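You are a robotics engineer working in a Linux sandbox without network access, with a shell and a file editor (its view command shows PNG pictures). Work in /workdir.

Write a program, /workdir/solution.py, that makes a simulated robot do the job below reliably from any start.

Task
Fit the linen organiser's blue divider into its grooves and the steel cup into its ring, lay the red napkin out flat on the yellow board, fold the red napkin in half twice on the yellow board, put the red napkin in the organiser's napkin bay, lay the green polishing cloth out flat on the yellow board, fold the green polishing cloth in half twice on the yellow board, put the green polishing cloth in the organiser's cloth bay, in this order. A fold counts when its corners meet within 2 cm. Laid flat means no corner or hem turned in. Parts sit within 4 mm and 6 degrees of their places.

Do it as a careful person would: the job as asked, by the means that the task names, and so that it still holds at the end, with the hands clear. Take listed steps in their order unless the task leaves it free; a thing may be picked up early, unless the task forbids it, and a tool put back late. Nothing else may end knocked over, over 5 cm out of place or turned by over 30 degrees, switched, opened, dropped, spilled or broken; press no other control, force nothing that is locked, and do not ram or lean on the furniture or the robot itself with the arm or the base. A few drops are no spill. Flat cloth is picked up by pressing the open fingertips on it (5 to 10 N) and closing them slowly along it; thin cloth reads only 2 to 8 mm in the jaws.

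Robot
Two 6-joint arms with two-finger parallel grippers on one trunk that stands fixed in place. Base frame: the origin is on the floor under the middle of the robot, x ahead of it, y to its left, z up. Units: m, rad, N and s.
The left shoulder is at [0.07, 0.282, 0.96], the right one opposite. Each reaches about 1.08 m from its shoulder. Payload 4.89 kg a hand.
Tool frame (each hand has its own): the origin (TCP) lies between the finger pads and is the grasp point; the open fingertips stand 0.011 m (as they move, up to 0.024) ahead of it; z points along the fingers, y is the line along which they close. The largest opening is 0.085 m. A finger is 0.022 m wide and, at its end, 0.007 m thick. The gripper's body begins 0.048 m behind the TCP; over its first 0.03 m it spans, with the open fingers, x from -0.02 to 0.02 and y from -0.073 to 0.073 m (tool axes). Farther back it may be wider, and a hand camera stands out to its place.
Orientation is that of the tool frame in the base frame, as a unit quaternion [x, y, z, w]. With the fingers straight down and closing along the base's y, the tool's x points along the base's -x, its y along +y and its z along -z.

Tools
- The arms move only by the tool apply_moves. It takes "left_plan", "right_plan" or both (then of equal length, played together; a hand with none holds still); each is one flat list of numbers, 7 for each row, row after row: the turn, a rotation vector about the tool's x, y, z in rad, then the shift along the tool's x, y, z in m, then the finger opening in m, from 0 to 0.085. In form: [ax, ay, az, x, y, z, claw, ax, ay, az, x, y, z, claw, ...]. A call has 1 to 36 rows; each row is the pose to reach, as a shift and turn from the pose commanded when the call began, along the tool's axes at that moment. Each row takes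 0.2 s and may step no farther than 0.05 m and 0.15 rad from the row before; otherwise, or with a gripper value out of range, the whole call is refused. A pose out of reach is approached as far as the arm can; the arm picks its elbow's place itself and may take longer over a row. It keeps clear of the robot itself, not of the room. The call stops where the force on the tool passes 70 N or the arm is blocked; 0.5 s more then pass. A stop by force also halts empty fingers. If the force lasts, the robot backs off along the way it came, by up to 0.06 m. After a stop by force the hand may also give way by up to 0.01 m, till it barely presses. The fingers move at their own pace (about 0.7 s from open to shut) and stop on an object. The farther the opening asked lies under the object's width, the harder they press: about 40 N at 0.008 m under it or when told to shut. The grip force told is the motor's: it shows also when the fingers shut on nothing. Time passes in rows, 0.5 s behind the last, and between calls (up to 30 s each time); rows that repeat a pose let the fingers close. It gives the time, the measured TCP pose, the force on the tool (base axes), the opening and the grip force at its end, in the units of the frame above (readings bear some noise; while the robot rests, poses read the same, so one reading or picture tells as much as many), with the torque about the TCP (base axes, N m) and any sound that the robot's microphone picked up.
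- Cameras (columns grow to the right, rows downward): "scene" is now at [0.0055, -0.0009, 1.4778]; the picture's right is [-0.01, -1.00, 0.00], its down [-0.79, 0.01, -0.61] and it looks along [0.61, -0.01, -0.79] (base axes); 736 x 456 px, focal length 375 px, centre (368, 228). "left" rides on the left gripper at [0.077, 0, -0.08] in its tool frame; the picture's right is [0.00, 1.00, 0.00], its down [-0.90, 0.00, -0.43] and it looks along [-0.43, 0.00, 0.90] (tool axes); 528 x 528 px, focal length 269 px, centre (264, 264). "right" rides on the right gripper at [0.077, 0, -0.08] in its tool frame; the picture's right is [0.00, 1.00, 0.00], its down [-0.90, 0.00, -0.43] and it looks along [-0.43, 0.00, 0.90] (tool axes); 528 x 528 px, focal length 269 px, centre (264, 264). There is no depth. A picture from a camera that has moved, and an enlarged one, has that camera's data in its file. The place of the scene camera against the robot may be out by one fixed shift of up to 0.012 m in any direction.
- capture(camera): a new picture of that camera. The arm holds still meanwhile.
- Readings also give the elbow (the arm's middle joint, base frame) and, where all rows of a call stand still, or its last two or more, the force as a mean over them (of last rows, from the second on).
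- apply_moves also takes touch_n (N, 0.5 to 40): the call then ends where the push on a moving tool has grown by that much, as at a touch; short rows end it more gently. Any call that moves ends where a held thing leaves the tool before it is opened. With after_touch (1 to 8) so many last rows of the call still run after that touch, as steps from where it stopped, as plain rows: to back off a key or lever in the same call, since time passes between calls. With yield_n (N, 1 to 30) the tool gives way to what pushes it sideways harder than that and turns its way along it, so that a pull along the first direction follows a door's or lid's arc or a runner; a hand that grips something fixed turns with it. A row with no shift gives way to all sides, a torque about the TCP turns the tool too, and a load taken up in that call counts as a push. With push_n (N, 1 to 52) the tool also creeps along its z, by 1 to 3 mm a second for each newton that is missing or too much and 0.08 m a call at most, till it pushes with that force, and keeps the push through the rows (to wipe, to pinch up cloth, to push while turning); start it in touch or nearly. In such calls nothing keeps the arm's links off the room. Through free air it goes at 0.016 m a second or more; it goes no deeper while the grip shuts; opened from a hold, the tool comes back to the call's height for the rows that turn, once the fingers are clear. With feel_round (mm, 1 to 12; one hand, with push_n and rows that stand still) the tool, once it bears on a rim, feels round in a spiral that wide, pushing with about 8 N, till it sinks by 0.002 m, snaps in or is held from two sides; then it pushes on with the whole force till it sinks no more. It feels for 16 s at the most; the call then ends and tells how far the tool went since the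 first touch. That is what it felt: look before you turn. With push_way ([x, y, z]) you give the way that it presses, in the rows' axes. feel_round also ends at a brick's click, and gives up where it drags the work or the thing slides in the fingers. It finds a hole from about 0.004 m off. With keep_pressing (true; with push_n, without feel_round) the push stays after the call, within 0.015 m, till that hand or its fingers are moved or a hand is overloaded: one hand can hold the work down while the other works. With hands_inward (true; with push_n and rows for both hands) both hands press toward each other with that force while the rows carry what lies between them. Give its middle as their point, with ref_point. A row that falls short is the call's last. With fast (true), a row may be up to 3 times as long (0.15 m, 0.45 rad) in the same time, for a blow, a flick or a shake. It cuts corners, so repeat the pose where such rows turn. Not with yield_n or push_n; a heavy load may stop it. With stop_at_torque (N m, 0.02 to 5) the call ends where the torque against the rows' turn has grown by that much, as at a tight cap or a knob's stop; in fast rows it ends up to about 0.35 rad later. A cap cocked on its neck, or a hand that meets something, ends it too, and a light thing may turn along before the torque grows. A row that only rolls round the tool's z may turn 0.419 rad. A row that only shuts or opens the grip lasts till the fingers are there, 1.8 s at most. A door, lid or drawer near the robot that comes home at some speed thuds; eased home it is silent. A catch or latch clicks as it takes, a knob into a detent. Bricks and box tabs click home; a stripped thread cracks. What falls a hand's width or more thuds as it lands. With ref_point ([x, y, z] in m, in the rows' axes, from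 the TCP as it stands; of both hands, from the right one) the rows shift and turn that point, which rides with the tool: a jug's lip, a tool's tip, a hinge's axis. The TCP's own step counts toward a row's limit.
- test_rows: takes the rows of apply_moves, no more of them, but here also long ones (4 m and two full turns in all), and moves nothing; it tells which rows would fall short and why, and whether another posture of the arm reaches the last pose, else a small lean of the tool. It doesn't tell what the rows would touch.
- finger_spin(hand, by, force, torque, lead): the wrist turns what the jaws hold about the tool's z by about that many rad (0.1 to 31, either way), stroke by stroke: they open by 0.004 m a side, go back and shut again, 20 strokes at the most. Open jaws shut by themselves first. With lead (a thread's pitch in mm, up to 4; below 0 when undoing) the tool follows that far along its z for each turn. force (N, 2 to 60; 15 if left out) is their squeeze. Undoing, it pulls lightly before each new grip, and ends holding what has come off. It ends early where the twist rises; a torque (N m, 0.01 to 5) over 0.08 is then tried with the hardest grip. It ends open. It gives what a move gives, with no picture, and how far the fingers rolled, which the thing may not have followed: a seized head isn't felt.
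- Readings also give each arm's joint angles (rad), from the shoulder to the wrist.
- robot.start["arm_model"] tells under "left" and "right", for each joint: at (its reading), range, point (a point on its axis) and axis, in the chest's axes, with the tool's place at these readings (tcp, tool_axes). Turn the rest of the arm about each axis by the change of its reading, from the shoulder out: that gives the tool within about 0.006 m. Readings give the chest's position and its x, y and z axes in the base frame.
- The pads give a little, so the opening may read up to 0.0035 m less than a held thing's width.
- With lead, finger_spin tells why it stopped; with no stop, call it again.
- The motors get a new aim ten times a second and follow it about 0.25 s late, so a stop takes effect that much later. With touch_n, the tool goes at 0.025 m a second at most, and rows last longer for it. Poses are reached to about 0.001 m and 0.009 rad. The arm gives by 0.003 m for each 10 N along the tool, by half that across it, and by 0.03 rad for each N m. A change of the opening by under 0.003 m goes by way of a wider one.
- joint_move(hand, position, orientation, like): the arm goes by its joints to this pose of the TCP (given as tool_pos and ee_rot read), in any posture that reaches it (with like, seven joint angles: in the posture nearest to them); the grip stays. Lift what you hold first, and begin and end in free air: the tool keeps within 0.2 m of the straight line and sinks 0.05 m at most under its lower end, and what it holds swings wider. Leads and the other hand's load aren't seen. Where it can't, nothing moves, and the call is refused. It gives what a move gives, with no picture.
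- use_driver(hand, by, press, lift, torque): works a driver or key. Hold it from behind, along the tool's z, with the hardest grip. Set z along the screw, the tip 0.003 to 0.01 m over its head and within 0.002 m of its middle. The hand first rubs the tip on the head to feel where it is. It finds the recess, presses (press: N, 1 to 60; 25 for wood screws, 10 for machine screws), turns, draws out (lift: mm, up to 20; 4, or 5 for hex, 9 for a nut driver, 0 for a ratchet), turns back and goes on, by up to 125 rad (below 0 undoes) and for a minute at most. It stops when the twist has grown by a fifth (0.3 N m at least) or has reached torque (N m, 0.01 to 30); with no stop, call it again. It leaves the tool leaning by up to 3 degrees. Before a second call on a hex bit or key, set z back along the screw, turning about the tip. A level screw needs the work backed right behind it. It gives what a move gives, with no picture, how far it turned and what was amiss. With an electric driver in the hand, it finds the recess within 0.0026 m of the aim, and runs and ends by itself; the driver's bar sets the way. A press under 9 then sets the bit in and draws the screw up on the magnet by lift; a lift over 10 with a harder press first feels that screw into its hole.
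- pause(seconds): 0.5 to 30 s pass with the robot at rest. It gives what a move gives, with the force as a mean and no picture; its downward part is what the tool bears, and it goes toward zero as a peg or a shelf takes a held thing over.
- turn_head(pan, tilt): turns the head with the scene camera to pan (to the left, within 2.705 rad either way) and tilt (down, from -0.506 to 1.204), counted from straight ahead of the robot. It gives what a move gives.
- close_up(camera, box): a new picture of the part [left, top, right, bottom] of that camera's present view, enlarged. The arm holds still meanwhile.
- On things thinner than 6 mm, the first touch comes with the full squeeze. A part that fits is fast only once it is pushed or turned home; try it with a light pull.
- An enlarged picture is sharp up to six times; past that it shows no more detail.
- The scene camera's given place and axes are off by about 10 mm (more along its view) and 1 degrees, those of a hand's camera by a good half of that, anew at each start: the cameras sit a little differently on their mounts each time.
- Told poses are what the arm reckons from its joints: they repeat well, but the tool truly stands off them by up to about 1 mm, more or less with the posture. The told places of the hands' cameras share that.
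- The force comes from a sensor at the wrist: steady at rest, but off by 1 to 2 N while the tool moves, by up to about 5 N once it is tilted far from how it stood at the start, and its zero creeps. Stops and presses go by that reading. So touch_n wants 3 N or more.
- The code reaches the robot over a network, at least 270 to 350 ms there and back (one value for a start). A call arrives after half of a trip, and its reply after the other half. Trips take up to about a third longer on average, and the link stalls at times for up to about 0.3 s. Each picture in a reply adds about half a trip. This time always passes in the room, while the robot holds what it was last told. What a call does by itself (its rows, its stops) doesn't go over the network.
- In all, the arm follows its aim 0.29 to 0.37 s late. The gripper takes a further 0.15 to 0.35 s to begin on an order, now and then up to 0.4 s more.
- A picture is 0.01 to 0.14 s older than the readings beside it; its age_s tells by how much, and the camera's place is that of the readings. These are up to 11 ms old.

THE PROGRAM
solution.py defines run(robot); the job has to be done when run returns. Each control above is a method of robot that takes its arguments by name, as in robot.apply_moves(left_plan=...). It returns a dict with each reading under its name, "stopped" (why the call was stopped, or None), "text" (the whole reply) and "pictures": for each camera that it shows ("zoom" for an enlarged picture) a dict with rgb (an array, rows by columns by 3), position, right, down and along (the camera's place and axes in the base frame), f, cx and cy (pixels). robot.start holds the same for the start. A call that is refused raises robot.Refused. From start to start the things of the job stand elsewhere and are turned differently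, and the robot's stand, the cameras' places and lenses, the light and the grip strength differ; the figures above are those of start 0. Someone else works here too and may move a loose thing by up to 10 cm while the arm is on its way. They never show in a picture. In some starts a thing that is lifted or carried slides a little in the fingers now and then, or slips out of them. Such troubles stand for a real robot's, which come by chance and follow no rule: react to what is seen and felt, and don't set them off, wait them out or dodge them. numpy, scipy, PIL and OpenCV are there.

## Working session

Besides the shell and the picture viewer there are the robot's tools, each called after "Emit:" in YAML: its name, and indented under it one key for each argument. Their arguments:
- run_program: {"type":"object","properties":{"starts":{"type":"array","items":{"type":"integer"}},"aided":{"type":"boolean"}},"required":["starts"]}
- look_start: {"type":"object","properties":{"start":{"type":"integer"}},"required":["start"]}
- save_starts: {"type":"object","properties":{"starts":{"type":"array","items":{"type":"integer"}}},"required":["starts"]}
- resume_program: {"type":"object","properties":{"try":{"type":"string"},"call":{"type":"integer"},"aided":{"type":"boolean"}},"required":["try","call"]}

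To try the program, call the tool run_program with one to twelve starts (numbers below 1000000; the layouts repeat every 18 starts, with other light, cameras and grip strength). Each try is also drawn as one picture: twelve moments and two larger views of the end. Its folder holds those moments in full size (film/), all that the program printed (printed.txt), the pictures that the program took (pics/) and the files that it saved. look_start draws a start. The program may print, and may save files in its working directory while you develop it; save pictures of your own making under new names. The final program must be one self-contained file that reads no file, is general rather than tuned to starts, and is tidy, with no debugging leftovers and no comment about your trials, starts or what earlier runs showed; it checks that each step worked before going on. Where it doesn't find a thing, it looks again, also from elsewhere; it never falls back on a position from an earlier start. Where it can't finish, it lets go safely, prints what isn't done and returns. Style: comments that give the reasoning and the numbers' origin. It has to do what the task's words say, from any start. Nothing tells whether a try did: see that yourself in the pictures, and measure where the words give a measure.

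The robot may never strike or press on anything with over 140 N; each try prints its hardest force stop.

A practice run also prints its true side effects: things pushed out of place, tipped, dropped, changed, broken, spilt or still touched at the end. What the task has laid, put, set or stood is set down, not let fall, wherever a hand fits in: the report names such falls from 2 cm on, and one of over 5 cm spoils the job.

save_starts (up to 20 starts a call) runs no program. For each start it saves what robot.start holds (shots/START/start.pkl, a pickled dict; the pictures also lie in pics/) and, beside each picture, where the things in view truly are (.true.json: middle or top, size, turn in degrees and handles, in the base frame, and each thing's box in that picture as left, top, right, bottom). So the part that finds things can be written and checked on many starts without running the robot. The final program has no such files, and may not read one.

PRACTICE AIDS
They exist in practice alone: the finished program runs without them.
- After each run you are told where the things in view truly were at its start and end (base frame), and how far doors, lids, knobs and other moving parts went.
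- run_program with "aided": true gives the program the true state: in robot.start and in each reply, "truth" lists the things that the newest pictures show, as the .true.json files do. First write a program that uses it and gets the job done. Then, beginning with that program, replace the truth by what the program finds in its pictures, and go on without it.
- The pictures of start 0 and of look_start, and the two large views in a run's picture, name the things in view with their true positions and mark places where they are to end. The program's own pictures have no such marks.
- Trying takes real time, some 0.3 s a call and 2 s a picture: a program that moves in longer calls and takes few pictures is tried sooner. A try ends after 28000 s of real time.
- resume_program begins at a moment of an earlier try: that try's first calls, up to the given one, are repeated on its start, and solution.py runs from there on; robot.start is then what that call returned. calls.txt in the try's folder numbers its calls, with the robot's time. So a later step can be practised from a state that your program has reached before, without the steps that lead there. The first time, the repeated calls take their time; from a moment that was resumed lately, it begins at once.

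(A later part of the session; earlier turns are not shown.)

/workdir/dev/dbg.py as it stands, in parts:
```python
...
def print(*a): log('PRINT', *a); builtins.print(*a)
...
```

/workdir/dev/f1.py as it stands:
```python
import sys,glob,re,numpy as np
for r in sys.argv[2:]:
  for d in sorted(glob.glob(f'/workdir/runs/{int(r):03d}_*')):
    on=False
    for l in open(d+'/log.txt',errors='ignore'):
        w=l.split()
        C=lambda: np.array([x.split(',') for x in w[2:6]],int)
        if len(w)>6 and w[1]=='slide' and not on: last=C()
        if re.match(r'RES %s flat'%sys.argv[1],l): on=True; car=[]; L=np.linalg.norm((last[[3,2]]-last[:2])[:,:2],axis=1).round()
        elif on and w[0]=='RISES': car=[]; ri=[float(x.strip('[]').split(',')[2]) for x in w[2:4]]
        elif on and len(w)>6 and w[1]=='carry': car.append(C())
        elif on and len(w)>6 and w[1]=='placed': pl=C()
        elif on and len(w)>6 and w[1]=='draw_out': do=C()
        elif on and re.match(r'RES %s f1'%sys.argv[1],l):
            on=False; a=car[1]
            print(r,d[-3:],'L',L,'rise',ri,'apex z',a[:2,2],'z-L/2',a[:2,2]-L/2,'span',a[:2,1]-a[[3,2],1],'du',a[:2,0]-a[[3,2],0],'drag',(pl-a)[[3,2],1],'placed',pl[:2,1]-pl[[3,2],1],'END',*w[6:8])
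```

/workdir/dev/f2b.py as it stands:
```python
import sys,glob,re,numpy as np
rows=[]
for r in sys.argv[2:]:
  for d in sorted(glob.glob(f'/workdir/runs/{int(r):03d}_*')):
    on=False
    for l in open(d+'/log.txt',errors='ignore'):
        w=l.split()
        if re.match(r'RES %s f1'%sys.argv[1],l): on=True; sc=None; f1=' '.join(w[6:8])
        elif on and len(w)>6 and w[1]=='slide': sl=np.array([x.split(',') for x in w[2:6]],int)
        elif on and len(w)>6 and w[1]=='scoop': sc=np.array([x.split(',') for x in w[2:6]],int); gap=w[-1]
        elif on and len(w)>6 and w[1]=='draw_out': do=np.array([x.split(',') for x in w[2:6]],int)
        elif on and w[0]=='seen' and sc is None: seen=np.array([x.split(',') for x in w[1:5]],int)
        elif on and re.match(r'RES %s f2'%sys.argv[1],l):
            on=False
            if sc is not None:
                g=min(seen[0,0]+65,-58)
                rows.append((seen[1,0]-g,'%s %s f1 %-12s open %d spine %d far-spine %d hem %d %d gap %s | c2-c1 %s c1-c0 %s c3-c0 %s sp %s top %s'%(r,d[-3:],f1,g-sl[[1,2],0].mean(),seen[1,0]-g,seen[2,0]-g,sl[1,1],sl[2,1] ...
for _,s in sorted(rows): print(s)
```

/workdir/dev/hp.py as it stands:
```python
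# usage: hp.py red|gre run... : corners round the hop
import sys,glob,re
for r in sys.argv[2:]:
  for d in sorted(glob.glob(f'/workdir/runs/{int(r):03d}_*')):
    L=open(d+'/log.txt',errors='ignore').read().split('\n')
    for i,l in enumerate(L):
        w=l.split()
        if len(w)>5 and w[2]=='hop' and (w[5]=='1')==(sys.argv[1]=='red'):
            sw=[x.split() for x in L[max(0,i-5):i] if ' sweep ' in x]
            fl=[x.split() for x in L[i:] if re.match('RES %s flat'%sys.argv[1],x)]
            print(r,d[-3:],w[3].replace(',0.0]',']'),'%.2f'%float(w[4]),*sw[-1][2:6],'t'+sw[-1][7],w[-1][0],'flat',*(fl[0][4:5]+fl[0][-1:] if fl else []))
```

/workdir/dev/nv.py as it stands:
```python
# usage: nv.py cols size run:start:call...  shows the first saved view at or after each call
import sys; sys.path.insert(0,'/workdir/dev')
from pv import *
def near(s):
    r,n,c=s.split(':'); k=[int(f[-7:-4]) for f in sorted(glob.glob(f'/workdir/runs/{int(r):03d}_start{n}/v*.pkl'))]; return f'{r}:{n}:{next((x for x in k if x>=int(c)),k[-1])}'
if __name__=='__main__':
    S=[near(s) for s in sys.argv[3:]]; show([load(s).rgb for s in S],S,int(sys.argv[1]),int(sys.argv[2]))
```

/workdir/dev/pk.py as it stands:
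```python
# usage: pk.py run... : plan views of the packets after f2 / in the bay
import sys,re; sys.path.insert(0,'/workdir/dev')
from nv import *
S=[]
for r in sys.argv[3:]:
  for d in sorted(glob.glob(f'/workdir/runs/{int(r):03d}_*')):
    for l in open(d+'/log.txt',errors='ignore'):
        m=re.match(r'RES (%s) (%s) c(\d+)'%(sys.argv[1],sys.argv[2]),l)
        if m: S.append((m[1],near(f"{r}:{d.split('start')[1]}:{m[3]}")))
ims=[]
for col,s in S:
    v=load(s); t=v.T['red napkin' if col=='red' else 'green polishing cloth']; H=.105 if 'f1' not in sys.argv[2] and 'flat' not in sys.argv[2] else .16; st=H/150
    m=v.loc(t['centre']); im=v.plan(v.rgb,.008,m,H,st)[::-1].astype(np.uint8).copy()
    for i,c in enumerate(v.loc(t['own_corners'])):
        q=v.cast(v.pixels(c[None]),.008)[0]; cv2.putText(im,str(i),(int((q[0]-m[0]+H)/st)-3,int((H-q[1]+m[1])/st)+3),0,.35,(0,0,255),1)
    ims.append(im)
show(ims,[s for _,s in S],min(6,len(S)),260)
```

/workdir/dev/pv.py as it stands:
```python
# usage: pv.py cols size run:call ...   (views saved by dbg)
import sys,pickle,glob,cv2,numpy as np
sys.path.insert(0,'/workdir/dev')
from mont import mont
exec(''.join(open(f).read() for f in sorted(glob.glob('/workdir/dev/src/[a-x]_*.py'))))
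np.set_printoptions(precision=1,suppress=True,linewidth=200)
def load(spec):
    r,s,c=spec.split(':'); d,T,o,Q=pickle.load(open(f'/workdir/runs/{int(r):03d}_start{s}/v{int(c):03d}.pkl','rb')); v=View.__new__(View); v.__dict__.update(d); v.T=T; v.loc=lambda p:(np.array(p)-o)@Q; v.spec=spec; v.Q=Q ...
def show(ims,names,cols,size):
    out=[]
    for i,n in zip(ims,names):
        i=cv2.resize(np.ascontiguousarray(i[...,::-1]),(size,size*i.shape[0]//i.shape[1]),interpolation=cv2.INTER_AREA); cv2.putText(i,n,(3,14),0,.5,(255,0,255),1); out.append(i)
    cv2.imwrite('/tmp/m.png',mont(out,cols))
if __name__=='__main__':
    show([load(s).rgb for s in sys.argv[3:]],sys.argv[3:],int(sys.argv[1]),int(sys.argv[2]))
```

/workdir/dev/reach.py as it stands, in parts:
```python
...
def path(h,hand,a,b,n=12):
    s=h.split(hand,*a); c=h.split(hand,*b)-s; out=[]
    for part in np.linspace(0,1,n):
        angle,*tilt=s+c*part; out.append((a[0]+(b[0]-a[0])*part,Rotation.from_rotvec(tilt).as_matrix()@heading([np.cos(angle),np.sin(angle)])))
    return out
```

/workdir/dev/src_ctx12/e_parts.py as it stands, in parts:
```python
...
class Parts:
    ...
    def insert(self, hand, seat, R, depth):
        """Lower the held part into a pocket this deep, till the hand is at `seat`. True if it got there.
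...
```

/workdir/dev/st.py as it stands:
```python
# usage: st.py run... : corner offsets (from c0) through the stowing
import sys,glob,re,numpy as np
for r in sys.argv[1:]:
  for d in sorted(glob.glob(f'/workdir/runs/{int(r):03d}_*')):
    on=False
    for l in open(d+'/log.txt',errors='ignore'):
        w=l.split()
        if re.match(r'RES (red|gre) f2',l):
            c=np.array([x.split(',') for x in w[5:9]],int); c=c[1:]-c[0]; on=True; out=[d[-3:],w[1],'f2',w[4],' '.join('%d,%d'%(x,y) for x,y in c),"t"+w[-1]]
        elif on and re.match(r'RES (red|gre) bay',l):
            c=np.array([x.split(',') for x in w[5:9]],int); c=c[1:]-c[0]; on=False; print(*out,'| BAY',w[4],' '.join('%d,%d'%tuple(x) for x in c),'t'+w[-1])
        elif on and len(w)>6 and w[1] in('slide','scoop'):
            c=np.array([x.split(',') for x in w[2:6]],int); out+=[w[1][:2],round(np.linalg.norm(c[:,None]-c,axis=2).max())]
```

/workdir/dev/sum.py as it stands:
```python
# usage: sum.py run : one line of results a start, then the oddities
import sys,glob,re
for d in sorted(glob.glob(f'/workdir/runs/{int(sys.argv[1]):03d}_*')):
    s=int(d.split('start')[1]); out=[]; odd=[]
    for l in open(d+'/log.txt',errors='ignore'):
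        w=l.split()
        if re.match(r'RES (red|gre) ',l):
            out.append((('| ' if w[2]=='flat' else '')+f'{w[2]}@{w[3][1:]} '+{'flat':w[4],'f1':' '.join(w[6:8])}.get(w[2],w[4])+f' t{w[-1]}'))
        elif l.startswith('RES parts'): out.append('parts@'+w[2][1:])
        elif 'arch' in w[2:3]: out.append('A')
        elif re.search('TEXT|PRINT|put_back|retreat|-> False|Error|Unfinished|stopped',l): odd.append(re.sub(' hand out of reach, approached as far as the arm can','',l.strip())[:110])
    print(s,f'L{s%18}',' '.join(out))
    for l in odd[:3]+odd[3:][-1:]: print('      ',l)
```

Emit:
run_program:
  starts: [187,199,183,191,189,176,186,180,173,178]
  aided: true

```text
start 187: the program ran to its end; ended at 857 s after 315 calls; force stops 0; side effects: none; picture: runs/083_start187/film.png
truly, at the start (base frame, m): divider middle [0.829, -0.052, 0.773], turned -42.0 degrees; straw cup middle [0.739, 0.035, 0.775], turned 137.0 degrees; red napkin middle [0.437, -0.04, 0.739], its own corners [[0.266, -0.015, 0.711], [0.409, -0.199, 0.705], [0.606, -0.074, 0.749], [0.467, 0.133, 0.741]], 100% lying open; yellow board top [0.686, -0.187, 0.744], turned -45.0 degrees; organiser's napkin bay top [0.834, -0.406, 0.745], turned -45.0 degrees; green polishing cloth middle [0.591, 0.119, 0.74], its own corners [[0.413, 0.13, 0.707], [0.561, -0.063, 0.742], [0.771, 0.095, 0.741], [0.61, 0.292, 0.717]], 100% lying open; organiser's cloth bay top [0.957, -0.283, 0.745], turned -45.0 degrees
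truly, at the end (base frame, m): divider middle [0.897, -0.345, 0.772], turned -45.0 degrees; straw cup middle [0.915, -0.159, 0.78], turned 127.0 degrees; red napkin middle [0.819, -0.401, 0.75], its own corners [[0.902, -0.407, 0.747], [0.903, -0.406, 0.747], [0.901, -0.4, 0.754], [0.898, -0.409, 0.746]], 28% lying open; yellow board top [0.686, -0.187, 0.744], turned -45.0 degrees; organiser's napkin bay top [0.834, -0.406, 0.745], turned -45.0 degrees; green polishing cloth middle [0.956, -0.292, 0.751], its own corners [[0.964, -0.21, 0.747], [0.966, -0.205, 0.748], [0.947, -0.202, 0.746], [0.968, -0.213, 0.746]], 31% lying open; organiser's cloth bay top [0.957, -0.283, 0.745], turned -45.0 degrees; linen organiser middle [0.875, -0.323, 0.757], turned -45.0 degrees

start 199: the program ran to its end; ended at 798 s after 310 calls; force stops 0; side effects: none; picture: runs/083_start199/film.png
truly, at the start (base frame, m): divider middle [0.868, 0.121, 0.773], turned -44.0 degrees; straw cup middle [0.769, 0.215, 0.775], turned 140.0 degrees; red napkin middle [0.487, 0.099, 0.738], its own corners [[0.322, 0.108, 0.701], [0.502, -0.064, 0.709], [0.659, 0.104, 0.745], [0.476, 0.273, 0.741]], 96% lying open; yellow board top [0.721, -0.01, 0.744], turned -45.0 degrees; organiser's napkin bay top [0.87, -0.229, 0.745], turned -45.0 degrees; green polishing cloth middle [0.625, 0.293, 0.74], its own corners [[0.435, 0.277, 0.734], [0.632, 0.109, 0.747], [0.806, 0.306, 0.741], [0.618, 0.464, 0.711]], 100% lying open; organiser's cloth bay top [0.993, -0.106, 0.745], turned -45.0 degrees; measure leaflet middle [0.956, 0.529, 0.873], turned 45.0 degrees; linen organiser middle [0.91, -0.147, 0.757], turned -45.0 degrees; divider rest middle [0.868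, 0.121, 0.75], turned -44.0 degrees
truly, at the end (base frame, m): divider middle [0.931, -0.17, 0.772], turned -45.0 degrees; straw cup middle [0.951, 0.015, 0.78], turned 145.0 degrees; red napkin middle [0.856, -0.227, 0.749], its own corners [[0.945, -0.23, 0.747], [0.94, -0.234, 0.748], [0.936, -0.226, 0.749], [0.936, -0.226, 0.746]], 28% lying open; yellow board top [0.721, -0.01, 0.744], turned -45.0 degrees; organiser's napkin bay top [0.869, -0.231, 0.745], turned -45.0 degrees; green polishing cloth middle [0.991, -0.108, 0.75], its own corners [[0.992, -0.018, 0.748], [0.996, -0.025, 0.749], [0.984, -0.021, 0.75], [0.994, -0.023, 0.746]], 28% lying open; organiser's cloth bay top [0.992, -0.108, 0.745], turned -45.0 degrees; linen organiser middle [0.91, -0.148, 0.757], turned -45.0 degrees

start 183: the program ran to its end; ended at 857 s after 318 calls; force stops 0; side effects: none; picture: runs/083_start183/film.png
truly, at the start (base frame, m): divider middle [0.796, 0.122, 0.773], turned -44.0 degrees; straw cup middle [0.684, 0.228, 0.775], turned 147.0 degrees; red napkin middle [0.421, 0.115, 0.74], its own corners [[0.251, 0.095, 0.709], [0.443, -0.061, 0.74], [0.592, 0.143, 0.746], [0.39, 0.287, 0.74]], 100% lying open; yellow board top [0.651, -0.01, 0.744], turned -45.0 degrees; organiser's napkin bay top [0.799, -0.229, 0.745], turned -45.0 degrees; green polishing cloth middle [0.553, 0.311, 0.738], its own corners [[0.377, 0.292, 0.707], [0.549, 0.128, 0.742], [0.733, 0.314, 0.741], [0.562, 0.476, 0.703]], 98% lying open; organiser's cloth bay top [0.922, -0.106, 0.745], turned -45.0 degrees; linen organiser middle [0.84, -0.147, 0.757], turned -45.0 degrees
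truly, at the end (base frame, m): divider middle [0.862, -0.169, 0.772], turned -45.0 degrees; straw cup middle [0.881, 0.016, 0.78], turned 151.0 degrees; red napkin middle [0.789, -0.224, 0.75], its own corners [[0.876, -0.223, 0.747], [0.868, -0.23, 0.748], [0.866, -0.223, 0.752], [0.872, -0.221, 0.746]], 28% lying open; yellow board top [0.651, -0.01, 0.744], turned -45.0 degrees; organiser's napkin bay top [0.799, -0.23, 0.745], turned -45.0 degrees; green polishing cloth middle [0.927, -0.105, 0.75], its own corners [[0.927, -0.017, 0.748], [0.926, -0.02, 0.75], [0.911, -0.018, 0.75], [0.927, -0.02, 0.746]], 29% lying open; organiser's cloth bay top [0.922, -0.107, 0.745], turned -45.0 degrees; linen organiser middle [0.84, -0.147, 0.757], turned -45.0 degrees

start 191: the program ran to its end; ended at 753 s after 295 calls; force stops 0; side effects: none; picture: runs/083_start191/film.png
truly, at the start (base frame, m): divider middle [0.793, -0.017, 0.773], turned -44.0 degrees; straw cup middle [0.706, 0.089, 0.775], turned 134.0 degrees; red napkin middle [0.441, -0.019, 0.741], its own corners [[0.259, -0.011, 0.741], [0.426, -0.196, 0.739], [0.615, -0.029, 0.745], [0.447, 0.156, 0.741]], 100% lying open; yellow board top [0.651, -0.151, 0.744], turned -45.0 degrees; organiser's napkin bay top [0.799, -0.371, 0.745], turned -45.0 degrees; green polishing cloth middle [0.555, 0.155, 0.74], its own corners [[0.375, 0.159, 0.711], [0.534, -0.028, 0.742], [0.734, 0.139, 0.741], [0.565, 0.329, 0.718]], 100% lying open; organiser's cloth bay top [0.922, -0.247, 0.745], turned -45.0 degrees; measure leaflet middle [0.885, 0.388, 0.873], turned 45.0 degrees; divider rest middle [0.793, -0.017, 0.75], turned -44.0 degrees
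truly, at the end (base frame, m): divider middle [0.861, -0.309, 0.772], turned -45.0 degrees; straw cup middle [0.882, -0.124, 0.78], turned 122.0 degrees; red napkin middle [0.791, -0.367, 0.75], its own corners [[0.878, -0.36, 0.747], [0.875, -0.36, 0.748], [0.872, -0.355, 0.749], [0.868, -0.361, 0.746]], 28% lying open; yellow board top [0.651, -0.151, 0.744], turned -45.0 degrees; organiser's napkin bay top [0.799, -0.371, 0.745], turned -45.0 degrees; green polishing cloth middle [0.601, -0.111, 0.751], its own corners [[0.599, -0.026, 0.746], [0.612, -0.027, 0.747], [0.61, -0.027, 0.749], [0.596, -0.026, 0.745]], 27% lying open; organiser's cloth bay top [0.923, -0.248, 0.745], turned -45.0 degrees; linen organiser middle [0.84, -0.288, 0.757], turned -45.0 degrees
Stopped: the green cloth's second fold is not true. Not done: fold again the green cloth, put away the green cloth.

start 189: the program ran to its end; ended at 877 s after 329 calls; force stops 0; side effects: none; picture: runs/083_start189/film.png
truly, at the start (base frame, m): divider middle [0.881, 0.128, 0.773], turned -49.0 degrees; straw cup middle [0.762, 0.244, 0.775], turned 134.0 degrees; red napkin middle [0.473, 0.136, 0.74], its own corners [[0.292, 0.144, 0.733], [0.462, -0.035, 0.721], [0.646, 0.126, 0.746], [0.481, 0.31, 0.736]], 100% lying open; yellow board top [0.721, -0.01, 0.744], turned -45.0 degrees; organiser's napkin bay top [0.87, -0.229, 0.745], turned -45.0 degrees; green polishing cloth middle [0.612, 0.293, 0.739], its own corners [[0.424, 0.276, 0.73], [0.62, 0.11, 0.745], [0.792, 0.307, 0.741], [0.611, 0.458, 0.703]], 99% lying open; organiser's cloth bay top [0.993, -0.106, 0.745], turned -45.0 degrees; linen organiser middle [0.91, -0.147, 0.757], turned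 -45.0 degrees
truly, at the end (base frame, m): divider middle [0.932, -0.169, 0.772], turned -45.0 degrees; straw cup middle [0.95, 0.016, 0.78], turned 138.0 degrees; red napkin middle [0.86, -0.227, 0.751], its own corners [[0.945, -0.227, 0.746], [0.944, -0.223, 0.747], [0.941, -0.215, 0.75], [0.936, -0.221, 0.746]], 27% lying open; yellow board top [0.721, -0.01, 0.744], turned -45.0 degrees; organiser's napkin bay top [0.87, -0.23, 0.745], turned -45.0 degrees; green polishing cloth middle [0.992, -0.11, 0.75], its own corners [[0.988, -0.02, 0.746], [0.987, -0.024, 0.748], [0.97, -0.024, 0.749], [0.996, -0.032, 0.746]], 30% lying open; organiser's cloth bay top [0.992, -0.107, 0.745], turned -45.0 degrees; linen organiser middle [0.91, -0.148, 0.757], turned -45.0 degrees

start 176: the program ran to its end; ended at 838 s after 316 calls; force stops 0; side effects: none; picture: runs/083_start176/film.png
truly, at the start (base frame, m): divider middle [0.866, 0.052, 0.773], turned -47.0 degrees; straw cup middle [0.788, 0.214, 0.775], turned -17.0 degrees; red napkin middle [0.467, 0.05, 0.738], its own corners [[0.296, 0.069, 0.71], [0.47, -0.106, 0.698], [0.638, 0.038, 0.747], [0.473, 0.224, 0.74]], 98% lying open; yellow board top [0.721, -0.081, 0.744], turned -45.0 degrees; organiser's napkin bay top [0.87, -0.3, 0.745], turned -45.0 degrees; green polishing cloth middle [0.609, 0.184, 0.741], its own corners [[0.419, 0.199, 0.738], [0.585, 0.0, 0.746], [0.789, 0.166, 0.741], [0.623, 0.366, 0.741]], 100% lying open; organiser's cloth bay top [0.993, -0.177, 0.745], turned -45.0 degrees
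truly, at the end (base frame, m): divider middle [0.932, -0.238, 0.772], turned -45.0 degrees; straw cup middle [0.952, -0.053, 0.78], turned -28.0 degrees; red napkin middle [0.858, -0.298, 0.75], its own corners [[0.942, -0.308, 0.746], [0.939, -0.309, 0.748], [0.943, -0.294, 0.747], [0.936, -0.302, 0.746]], 29% lying open; yellow board top [0.721, -0.081, 0.744], turned -45.0 degrees; organiser's napkin bay top [0.87, -0.3, 0.745], turned -45.0 degrees; green polishing cloth middle [0.997, -0.18, 0.751], its own corners [[1.003, -0.092, 0.746], [1.002, -0.093, 0.748], [0.988, -0.09, 0.751], [0.995, -0.103, 0.746]], 30% lying open; organiser's cloth bay top [0.993, -0.177, 0.745], turned -45.0 degrees; linen organiser middle [0.91, -0.217, 0.757], turned -45.0 degrees

start 186: the program ran to its end; ended at 799 s after 303 calls; force stops 0; side effects: none; picture: runs/083_start186/film.png
truly, at the start (base frame, m): divider middle [0.799, 0.198, 0.773], turned -44.0 degrees; straw cup middle [0.707, 0.283, 0.775], turned 127.0 degrees; red napkin middle [0.408, 0.184, 0.739], its own corners [[0.239, 0.186, 0.706], [0.419, 0.014, 0.717], [0.58, 0.193, 0.748], [0.394, 0.358, 0.74]], 100% lying open; yellow board top [0.651, 0.061, 0.744], turned -45.0 degrees; organiser's napkin bay top [0.799, -0.158, 0.745], turned -45.0 degrees; green polishing cloth middle [0.553, 0.373, 0.739], its own corners [[0.373, 0.362, 0.711], [0.542, 0.189, 0.743], [0.733, 0.37, 0.741], [0.561, 0.546, 0.715]], 99% lying open; organiser's cloth bay top [0.922, -0.035, 0.745], turned -45.0 degrees; linen organiser middle [0.84, -0.076, 0.757], turned -45.0 degrees; measure leaflet middle [0.885, 0.6, 0.873], turned 45.0 degrees; divider rest middle [0.799, 0.198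, 0.75], turned -44.0 degrees
truly, at the end (base frame, m): divider middle [0.863, -0.097, 0.772], turned -45.0 degrees; straw cup middle [0.881, 0.089, 0.78], turned 118.0 degrees; red napkin middle [0.792, -0.152, 0.75], its own corners [[0.879, -0.152, 0.747], [0.868, -0.162, 0.748], [0.874, -0.148, 0.751], [0.873, -0.149, 0.746]], 29% lying open; yellow board top [0.651, 0.061, 0.744], turned -45.0 degrees; organiser's napkin bay top [0.8, -0.158, 0.745], turned -45.0 degrees; green polishing cloth middle [0.925, -0.041, 0.751], its own corners [[0.923, 0.051, 0.747], [0.935, 0.042, 0.749], [0.917, 0.042, 0.749], [0.935, 0.039, 0.746]], 27% lying open; organiser's cloth bay top [0.923, -0.035, 0.745], turned -45.0 degrees; linen organiser middle [0.841, -0.076, 0.757], turned -45.0 degrees

start 180: the program ran to its end; ended at 854 s after 322 calls; force stops 0; side effects: none; picture: runs/083_start180/film.png
truly, at the start (base frame, m): divider middle [0.856, 0.049, 0.773], turned -47.0 degrees; straw cup middle [0.77, 0.16, 0.775], turned 129.0 degrees; red napkin middle [0.476, 0.061, 0.739], its own corners [[0.304, 0.094, 0.717], [0.448, -0.091, 0.698], [0.644, 0.02, 0.747], [0.512, 0.231, 0.741]], 100% lying open; yellow board top [0.721, -0.081, 0.744], turned -45.0 degrees; organiser's napkin bay top [0.87, -0.3, 0.745], turned -45.0 degrees; green polishing cloth middle [0.612, 0.219, 0.739], its own corners [[0.43, 0.203, 0.715], [0.611, 0.035, 0.745], [0.792, 0.225, 0.741], [0.616, 0.388, 0.709]], 100% lying open; organiser's cloth bay top [0.993, -0.177, 0.745], turned -45.0 degrees; measure leaflet middle [0.956, 0.459, 0.873], turned 45.0 degrees
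truly, at the end (base frame, m): divider middle [0.932, -0.239, 0.772], turned -45.0 degrees; straw cup middle [0.952, -0.054, 0.78], turned 117.0 degrees; red napkin middle [0.856, -0.296, 0.75], its own corners [[0.939, -0.306, 0.747], [0.939, -0.309, 0.747], [0.939, -0.302, 0.75], [0.933, -0.302, 0.746]], 28% lying open; yellow board top [0.721, -0.081, 0.744], turned -45.0 degrees; organiser's napkin bay top [0.87, -0.3, 0.745], turned -45.0 degrees; green polishing cloth middle [0.995, -0.185, 0.751], its own corners [[1.004, -0.097, 0.746], [1.002, -0.099, 0.748], [0.996, -0.096, 0.749], [0.994, -0.107, 0.746]], 28% lying open; organiser's cloth bay top [0.993, -0.177, 0.745], turned -45.0 degrees; linen organiser middle [0.91, -0.217, 0.757], turned -45.0 degrees

start 173: the program ran to its end; ended at 812 s after 313 calls; force stops 0; side effects: none; picture: runs/083_start173/film.png
truly, at the start (base frame, m): divider middle [0.793, -0.017, 0.773], turned -44.0 degrees; straw cup middle [0.706, 0.089, 0.775], turned 134.0 degrees; red napkin middle [0.441, -0.019, 0.741], its own corners [[0.259, -0.011, 0.741], [0.426, -0.196, 0.739], [0.615, -0.029, 0.745], [0.447, 0.156, 0.741]], 100% lying open; yellow board top [0.651, -0.151, 0.744], turned -45.0 degrees; organiser's napkin bay top [0.799, -0.371, 0.745], turned -45.0 degrees; green polishing cloth middle [0.555, 0.155, 0.74], its own corners [[0.375, 0.159, 0.711], [0.534, -0.028, 0.742], [0.734, 0.139, 0.741], [0.565, 0.329, 0.718]], 100% lying open; organiser's cloth bay top [0.922, -0.247, 0.745], turned -45.0 degrees; linen organiser middle [0.84, -0.288, 0.757], turned -45.0 degrees; divider rest middle [0.793, -0.017, 0.75], turned -44.0 degrees
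truly, at the end (base frame, m): divider middle [0.862, -0.309, 0.772], turned -45.0 degrees; straw cup middle [0.88, -0.123, 0.78], turned 123.0 degrees; red napkin middle [0.788, -0.363, 0.749], its own corners [[0.875, -0.365, 0.747], [0.874, -0.367, 0.748], [0.871, -0.358, 0.749], [0.865, -0.364, 0.746]], 28% lying open; yellow board top [0.651, -0.151, 0.744], turned -45.0 degrees; organiser's napkin bay top [0.799, -0.37, 0.745], turned -45.0 degrees; green polishing cloth middle [0.928, -0.249, 0.752], its own corners [[0.926, -0.159, 0.746], [0.932, -0.164, 0.748], [0.926, -0.163, 0.749], [0.918, -0.169, 0.746]], 27% lying open; organiser's cloth bay top [0.922, -0.247, 0.745], turned -45.0 degrees; linen organiser middle [0.84, -0.288, 0.757], turned -45.0 degrees

start 178: the program ran to its end; ended at 157 s after 62 calls; force stops 0; side effects: linen organiser tipped; linen organiser on the floor; picture: runs/083_start178/film.png
truly, at the start (base frame, m): divider middle [0.761, 0.025, 0.773], turned -43.0 degrees; straw cup middle [0.657, 0.113, 0.775], turned 131.0 degrees; red napkin middle [0.361, 0.035, 0.739], its own corners [[0.179, 0.032, 0.733], [0.358, -0.141, 0.731], [0.534, 0.035, 0.741], [0.358, 0.208, 0.73]], 100% lying open; yellow board top [0.615, -0.116, 0.744], turned -45.0 degrees; organiser's napkin bay top [0.764, -0.335, 0.745], turned -45.0 degrees; green polishing cloth middle [0.511, 0.171, 0.741], its own corners [[0.32, 0.162, 0.739], [0.511, -0.013, 0.747], [0.692, 0.177, 0.741], [0.503, 0.351, 0.73]], 100% lying open; organiser's cloth bay top [0.887, -0.212, 0.745], turned -45.0 degrees; linen organiser middle [0.804, -0.253, 0.757], turned -45.0 degrees; divider rest middle [0.761, 0.025, 0.75], turned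 -43.0 degrees; valve spring middle [0.898, 0.064, 0.763], turned 135.0 degrees; measure leaflet middle [0.849, 0.423, 0.873], turned 45.0 degrees; plunger middle [0.955, 0.12, 0.777], turned 135.0 degrees
truly, at the end (base frame, m): divider middle [0.759, 0.025, 0.773], turned -43.0 degrees; straw cup middle [0.657, 0.113, 0.775], turned 131.0 degrees; red napkin middle [0.361, 0.035, 0.739], its own corners [[0.179, 0.032, 0.733], [0.358, -0.141, 0.731], [0.534, 0.035, 0.741], [0.358, 0.208, 0.73]], 100% lying open; yellow board top [0.615, -0.116, 0.744], turned -45.0 degrees; organiser's napkin bay top [0.914, -0.598, 0.03], turned 122.0 degrees; green polishing cloth middle [0.511, 0.171, 0.741], its own corners [[0.32, 0.162, 0.739], [0.511, -0.013, 0.747], [0.692, 0.177, 0.741], [0.503, 0.351, 0.73]], 100% lying open; organiser's cloth bay top [1.061, -0.506, 0.03], turned 122.0 degrees
Stopped: the organiser was not found. Not done: fit the divider, fit the cup, lay out the red cloth, fold the red cloth, fold again the red cloth, put away the red cloth, lay out the green cloth, fold the green cloth, fold again the green cloth, put away the green cloth.
```

```bash
cd /workdir/dev; python3 sum.py 83; python3 f1.py gre 83; python3 st.py 83 | grep gre; cat ../runs/083_start178/log.txt | cut -c1-200; cut -c1-150 ../runs/083_start178/calls.txt | sed -n '36,64p'
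```

```text
173 L11 parts@111 | flat@137 248 t3 f1@164 5,-6 1,3 t15 f2@183 13 t24 bay@207 10 t23 | flat@237 258 t5 f1@264 0,0 -4,-1 t17 f2@283 11 t37 bay@312 15 t43
176 L14 parts@112 | flat@145 248 t4 f1@172 0,0 -1,4 t16 f2@191 11 t31 bay@215 16 t30 | flat@240 253 t7 f1@267 4,-5 -1,6 t16 f2@286 12 t36 bay@315 16 t32
178 L16 
       c47 TEXT heard: thud, thud
       130 c53 put_back right [3.2,201.9,30.1] 0.06 -> None
       PRINT Stopped: the organiser was not found. Not done: fit the divider, fit the cup, lay out the red cloth, fol
180 L0 parts@112 | flat@145 248 t5 f1@172 -1,-1 -2,4 t16 f2@191 7 t31 bay@215 9 t29 | flat@246 255 t9 f1@273 2,-1 -4,4 t16 f2@292 8 t35 bay@321 14 t30
183 L3 parts@114 | flat@147 240 t9 f1@174 3,-3 4,4 t16 f2@193 12 t29 bay@217 11 t29 | flat@242 255 t7 f1@269 0,0 -5,5 t16 f2@288 6 t31 bay@317 17 t29
186 L6 parts@93 | flat@126 248 t6 f1@153 4,-4 1,11 t16 f2@172 17 t33 bay@196 16 t26 | flat@221 254 t7 f1@248 11,-12 1,6 t20 f2@267 15 t40 bay@302 18 t33
187 L7 parts@111 | flat@144 247 t6 f1@171 3,-4 2,2 t15 f2@190 13 t32 bay@214 12 t27 | flat@239 256 t7 f1@266 8,-8 0,7 t18 f2@285 20 t38 bay@314 24 t35
       c38 TEXT left: row 12 (row 12: joint 3 at its end (1 is at the shoulder); short by 0.011 m and 0.0 rad)
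       c79 TEXT left: row 3 (row 3: joint 3 at its end (1 is at the shoulder); short by 0.01 m and 0.0 rad)
189 L9 parts@113 | flat@146 247 t4 f1@173 0,-3 -1,-3 t15 f2@192 8 t35 bay@222 13 t35 | flat@247 252 t9 f1@274 5,-5 0,8 t16 f2@293 18 t33 bay@328 27 t30
       c309 TEXT stopped in row 2 (right hand): the held thing left the tool; the commanded pose is now the measured 
191 L11 parts@114 | flat@140 249 t3 f1@167 3,-6 1,1 t15 f2@186 10 t24 bay@210 10 t30 | flat@240 258 t4 f1@267 -2,4 -5,-1 t17 f2@294 16 t35
       749 c294 retreat green -> None
       PRINT Stopped: the green cloth's second fold is not true. Not done: fold again the green cloth, put away the g
199 L1 parts@113 | flat@139 248 t3 f1@166 1,-3 -1,1 t15 f2@185 7 t25 bay@209 10 t22 | flat@234 256 t10 f1@261 -1,2 -4,6 t17 f2@280 7 t30 bay@309 13 t31
83 173 L [262. 258.] rise [-5.0, 9.0] apex z [134 144] z-L/2 [ 3. 15.] span [155 141] du [-10 -16] drag [ 4 -6] placed [11  6] END 0,0 -4,-1
83 176 L [262. 258.] rise [-5.0, 9.0] apex z [135 145] z-L/2 [ 4. 16.] span [152 143] du [-10 -19] drag [ 3 -4] placed [ 8 11] END 4,-5 -1,6
83 180 L [262. 255.] rise [-5.0, 9.0] apex z [135 141] z-L/2 [ 4.  13.5] span [150 145] du [ -5 -14] drag [ 3 -6] placed [11 10] END 2,-1 -4,4
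83 183 L [263. 256.] rise [-5.0, 9.0] apex z [134 144] z-L/2 [ 2.5 16. ] span [154 148] du [-11 -18] drag [ 2 -6] placed [10 11] END 0,0 -5,5
83 186 L [263. 256.] rise [-5.0, 9.0] apex z [135 149] z-L/2 [ 3.5 21. ] span [146 129] du [-16 -25] drag [ 8 -8] placed [ 3 14] END 11,-12 1,6
83 187 L [262. 257.] rise [-5.0, 9.0] apex z [134 142] z-L/2 [ 3.  13.5] span [153 141] du [-17 -19] drag [ 3 -7] placed [ 6 15] END 8,-8 0,7
83 189 L [263. 252.] rise [-5.0, 9.0] apex z [134 146] z-L/2 [ 2.5 20. ] span [150 132] du [-17 -22] drag [ 6 -9] placed [ 6 15] END 5,-5 0,8
83 191 L [262. 258.] rise [-5.0, 9.0] apex z [135 143] z-L/2 [ 4. 14.] span [152 145] du [-5 -7] drag [ 2 -3] placed [14  5] END -2,4 -5,-1
83 199 L [263. 258.] rise [-5.0, 9.0] apex z [134 143] z-L/2 [ 2.5 14. ] span [151 144] du [-10 -16] drag [ 2 -6] placed [12 10] END -1,2 -4,6
173 gre f2 11 9,1 7,1 0,-2 t37 sl 11 sl 11 sc 11 | BAY 15 8,0 3,-3 1,-13 t43
176 gre f2 12 11,4 4,3 4,1 t36 sl 11 sl 11 sc 12 | BAY 16 0,-1 -12,-9 3,-13 t32
180 gre f2 8 6,5 2,6 0,1 t35 sl 9 sl 8 sc 8 | BAY 14 0,-2 -7,-4 0,-14 t30
183 gre f2 6 2,-1 -3,-3 1,0 t31 sl 5 sl 7 sc 13 | BAY 17 1,-3 -11,-12 2,-2 t29
186 gre f2 15 14,5 6,-2 12,9 t40 sl 16 sl 16 sl 16 sc 17 | BAY 18 14,2 2,-10 16,0 t33
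187 gre f2 20 6,3 -6,-6 9,7 t38 sl 20 sl 22 sc 24 | BAY 24 -2,5 -18,-6 5,1 t35
189 gre f2 18 2,-3 -7,-8 5,3 t33 sl 18 sl 18 sl 19 sc 21 | BAY 27 3,-3 -10,-15 15,-2 t30
199 gre f2 7 2,-2 -5,-2 -1,-1 t30 sl 7 sl 7 sc 11 | BAY 13 7,-2 -4,-8 5,-2 t31
RES edge -0.1761 [0.5,-1.8,0.0]
     c47 TEXT heard: thud, thud
 130 c53 put_back right [3.2,201.9,30.1] 0.06 -> None
PRINT Stopped: the organiser was not found. Not done: fit the divider, fit the cup, lay out the red cloth, fold the red cloth, fold again the red cloth, put away the red cloth, lay out the green cloth
36 89.6 s apply_moves
37 94.4 s apply_moves
38 98.1 s apply_moves
39 98.4 s capture
40 101.9 s apply_moves
41 106.0 s apply_moves
42 106.3 s capture
43 107.8 s apply_moves
44 110.6 s apply_moves
45 112.7 s apply_moves
46 114.0 s apply_moves
47 118.0 s apply_moves
48 118.3 s capture
49 122.8 s apply_moves
50 125.0 s apply_moves
51 126.1 s apply_moves
52 127.8 s apply_moves
53 129.6 s apply_moves
54 133.7 s apply_moves
55 134.0 s capture
56 138.3 s apply_moves
57 138.6 s capture
58 145.2 s apply_moves
59 145.6 s capture
60 152.3 s apply_moves
61 152.6 s capture
62 156.7 s apply_moves
```

View /workdir/runs/083_start178/film.png

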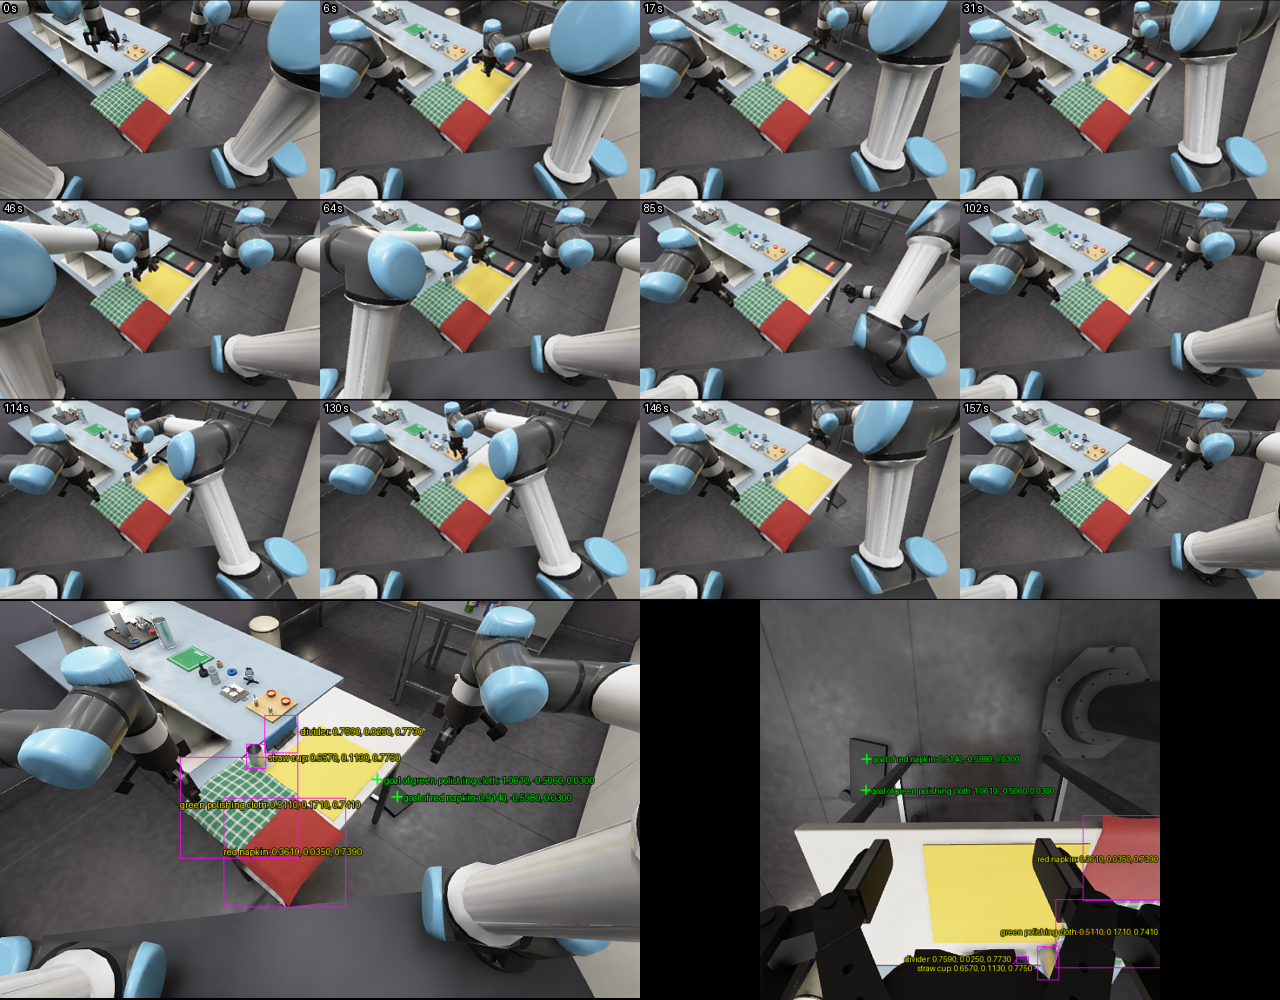

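```bash
cd /workdir/dev; python3 nv.py 3 500 83:178:42 83:178:48 82:186:48; python3 - <<'E'
import sys; sys.path.insert(0,'/workdir/dev')
from nv import *
for s in ('83:178:42','83:178:48','82:186:48','83:186:48','83:173:48'):
    v=load(near(s)); t=v.T['divider']; print(v.spec,(v.loc(t['centre'])*1000).round(),t.get('tilt'),t.get('yaw'),t.get('foot_top_z'), [ (k,(v.loc(x['centre'])*1000).round()) for k,x in v.T.items() if 'linen' in k])
E
ls ../runs/083_start178 ../runs/083_start178/film
```

```text
83:178:42 [  3. 203.  29.] 0 -43.0 [0.746, 0.801] [('linen organiser', array([230.,  37.,  13.]))]
83:178:48 [259.  38.  57.] 0 -45.0 [0.773, 0.829] [('linen organiser', array([230.,  37.,  13.]))]
82:186:48 [257.  36.  62.] 3 -45.0 [0.775, 0.837] [('linen organiser', array([229.,  36.,  13.]))]
83:186:48 [258.  38.  63.] 3 -45.0 [0.776, 0.838] [('linen organiser', array([229.,  36.,  13.]))]
83:173:48 [260.  36.  68.] 0 -45.0 [0.784, 0.84] [('linen organiser', array([230.,  36.,  13.]))]
../runs/083_start178:
calls.txt
film
film.png
log.txt
pics
printed.txt
solution.py
v001.pkl
v008.pkl
v010.pkl
v012.pkl
v014.pkl
v016.pkl
v018.pkl
v021.pkl
v023.pkl
v025.pkl
v028.pkl
v030.pkl
v032.pkl
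v039.pkl
v042.pkl
v048.pkl
v055.pkl
v057.pkl
v059.pkl
v061.pkl

../runs/083_start178/film:
00_0s.png
01_6s.png
02_17s.png
03_31s.png
04_46s.png
05_64s.png
06_85s.png
07_102s.png
08_114s.png
09_130s.png
10_146s.png
11_157s.png
```

View /tmp/m.png

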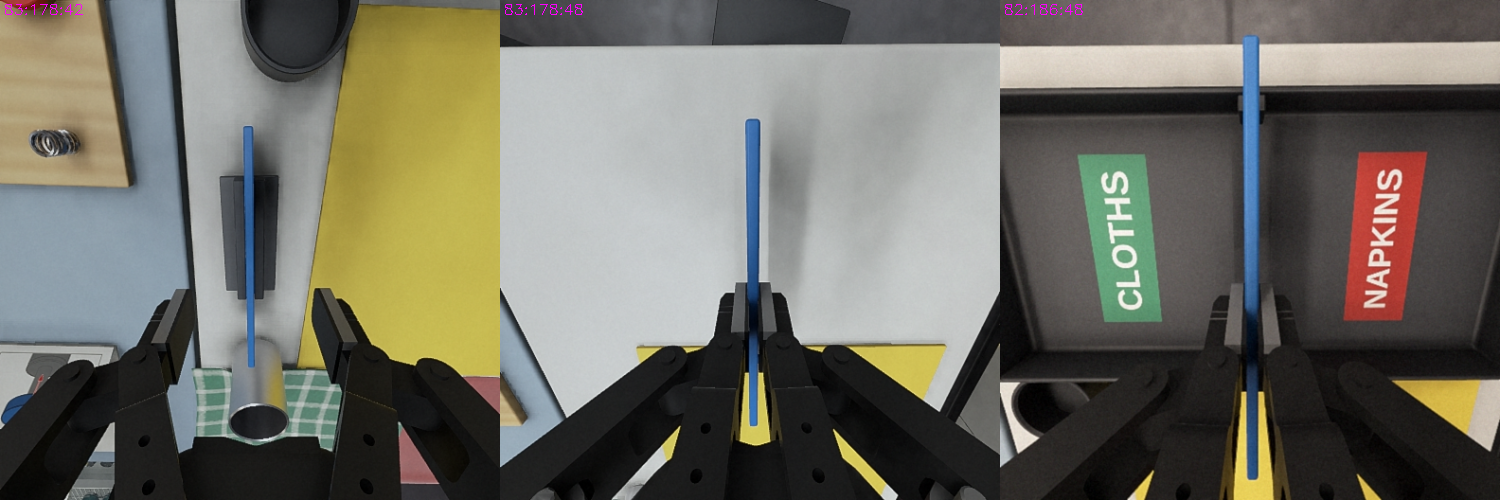

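```bash
cd /workdir/dev; python3 pk.py gre f2 83; awk '/RES gre f1/,/RES gre f2/' ../runs/083_start191/log.txt | cut -c1-120; python3 f2b.py gre 83; python3 hp.py red 83
```

```text
RES gre f1 c267 4 5 -2,4 -5,-1 top 17
  c272 slide -124,64,2 -129,-192,-2 -127,-196,-8 -127,63,1 top 17
     seen -139,-190 10,-200 1,65 -125,65
  c279 scoop -125,59,2 -127,-196,2 -127,-199,2 -128,58,1 top 17 l 3.2
  c281 placed -125,61,2 -114,67,14 -117,63,31 -129,59,1 top 46 l 2.8
  c283 draw_out -125,61,3 -116,69,3 -116,69,5 -129,59,1 top 35
     seen -143,-56 -8,-58 -15,79 -117,72
     seen -144,-54 -7,-57 -15,78 -117,71
  c292 slide -126,52,2 -116,60,3 -117,59,5 -128,49,1 top 35
     seen -142,-65 -8,-64 1,51 -117,62
 749 c294 retreat green -> None
RES gre f2 c294 16 -4,-3 6,5 4,4 -6,-5 top 35
83 189 f1 5,-5 0,8     open 62 spine 76 far-spine 63 hem -195 -193 gap 3.0 | c2-c1 [-9 -5  2] c1-c0 [ 2 -4  2] c3-c0 [ 5  2 -1] sp 18 top 33
83 183 f1 0,0 -5,5     open 59 spine 79 far-spine 63 hem -191 -195 gap 2.9 | c2-c1 [-5 -2  1] c1-c0 [ 2 -1  1] c3-c0 [ 1  1 -2] sp 6 top 31
83 187 f1 8,-8 0,7     open 57 spine 79 far-spine 69 hem -195 -194 gap 2.8 | c2-c1 [-12  -9   1] c1-c0 [5 3 0] c3-c0 [ 8  7 -2] sp 20 top 38
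83 180 f1 2,-1 -4,4    open 58 spine 80 far-spine 73 hem -190 -193 gap 2.7 | c2-c1 [-4  1  1] c1-c0 [7 5 2] c3-c0 [ 1  1 -1] sp 8 top 35
83 199 f1 -1,2 -4,6    open 58 spine 80 far-spine 67 hem -194 -196 gap 2.7 | c2-c1 [-7  0  1] c1-c0 [ 2 -2  2] c3-c0 [-1 -1 -1] sp 7 top 30
83 173 f1 0,0 -4,-1    open 53 spine 84 far-spine 78 hem -187 -190 gap 2.7 | c2-c1 [-3 -1  2] c1-c0 [10  2  1] c3-c0 [ 0 -1 -2] sp 11 top 37
83 191 f1 -2,4 -5,-1   open 42 spine 84 far-spine 75 hem 60 59 gap 3.2 | c2-c1 [0 0 2] c1-c0 [9 8 0] c3-c0 [-4 -2 -2] sp 16 top 35
83 176 f1 4,-5 -1,6    open 53 spine 85 far-spine 75 hem -192 -193 gap 2.8 | c2-c1 [-7 -2  0] c1-c0 [12  4  2] c3-c0 [ 5  1 -1] sp 12 top 36
83 186 f1 11,-12 1,6   open 53 spine 88 far-spine 70 hem -193 -191 gap 2.9 | c2-c1 [-8 -7  2] c1-c0 [14  5  1] c3-c0 [13  9 -2] sp 15 top 40
83 176 [-172.2,-52.0] -0.09 -263,-190,-97 -25,-186,-49 -65,19,1 -306,-30,-3 t6 T flat 248 4
83 180 [-175.9,-25.0] -0.24 -317,-191,-35 -72,-188,-72 -30,-12,2 -274,26,-3 t7 T flat 248 5
83 183 [-173.3,-10.8] 0.13 -268,-200,-40 -23,-199,-19 -32,33,3 -279,27,-3 t9 T flat 240 9
83 186 [-170.9,-25.0] 0.04 -270,-189,-84 -24,-190,-54 -49,15,9 -295,-14,-3 t9 T flat 248 6
83 187 [-175.7,-25.0] -0.23 -342,-168,-3 -103,-197,-59 -39,2,7 -284,25,-3 t28 T flat 247 6
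83 189 [-171.8,-25.0] -0.07 -311,-188,-52 -62,-190,-62 -48,5,4 -293,21,-3 t4 T flat 247 4
```

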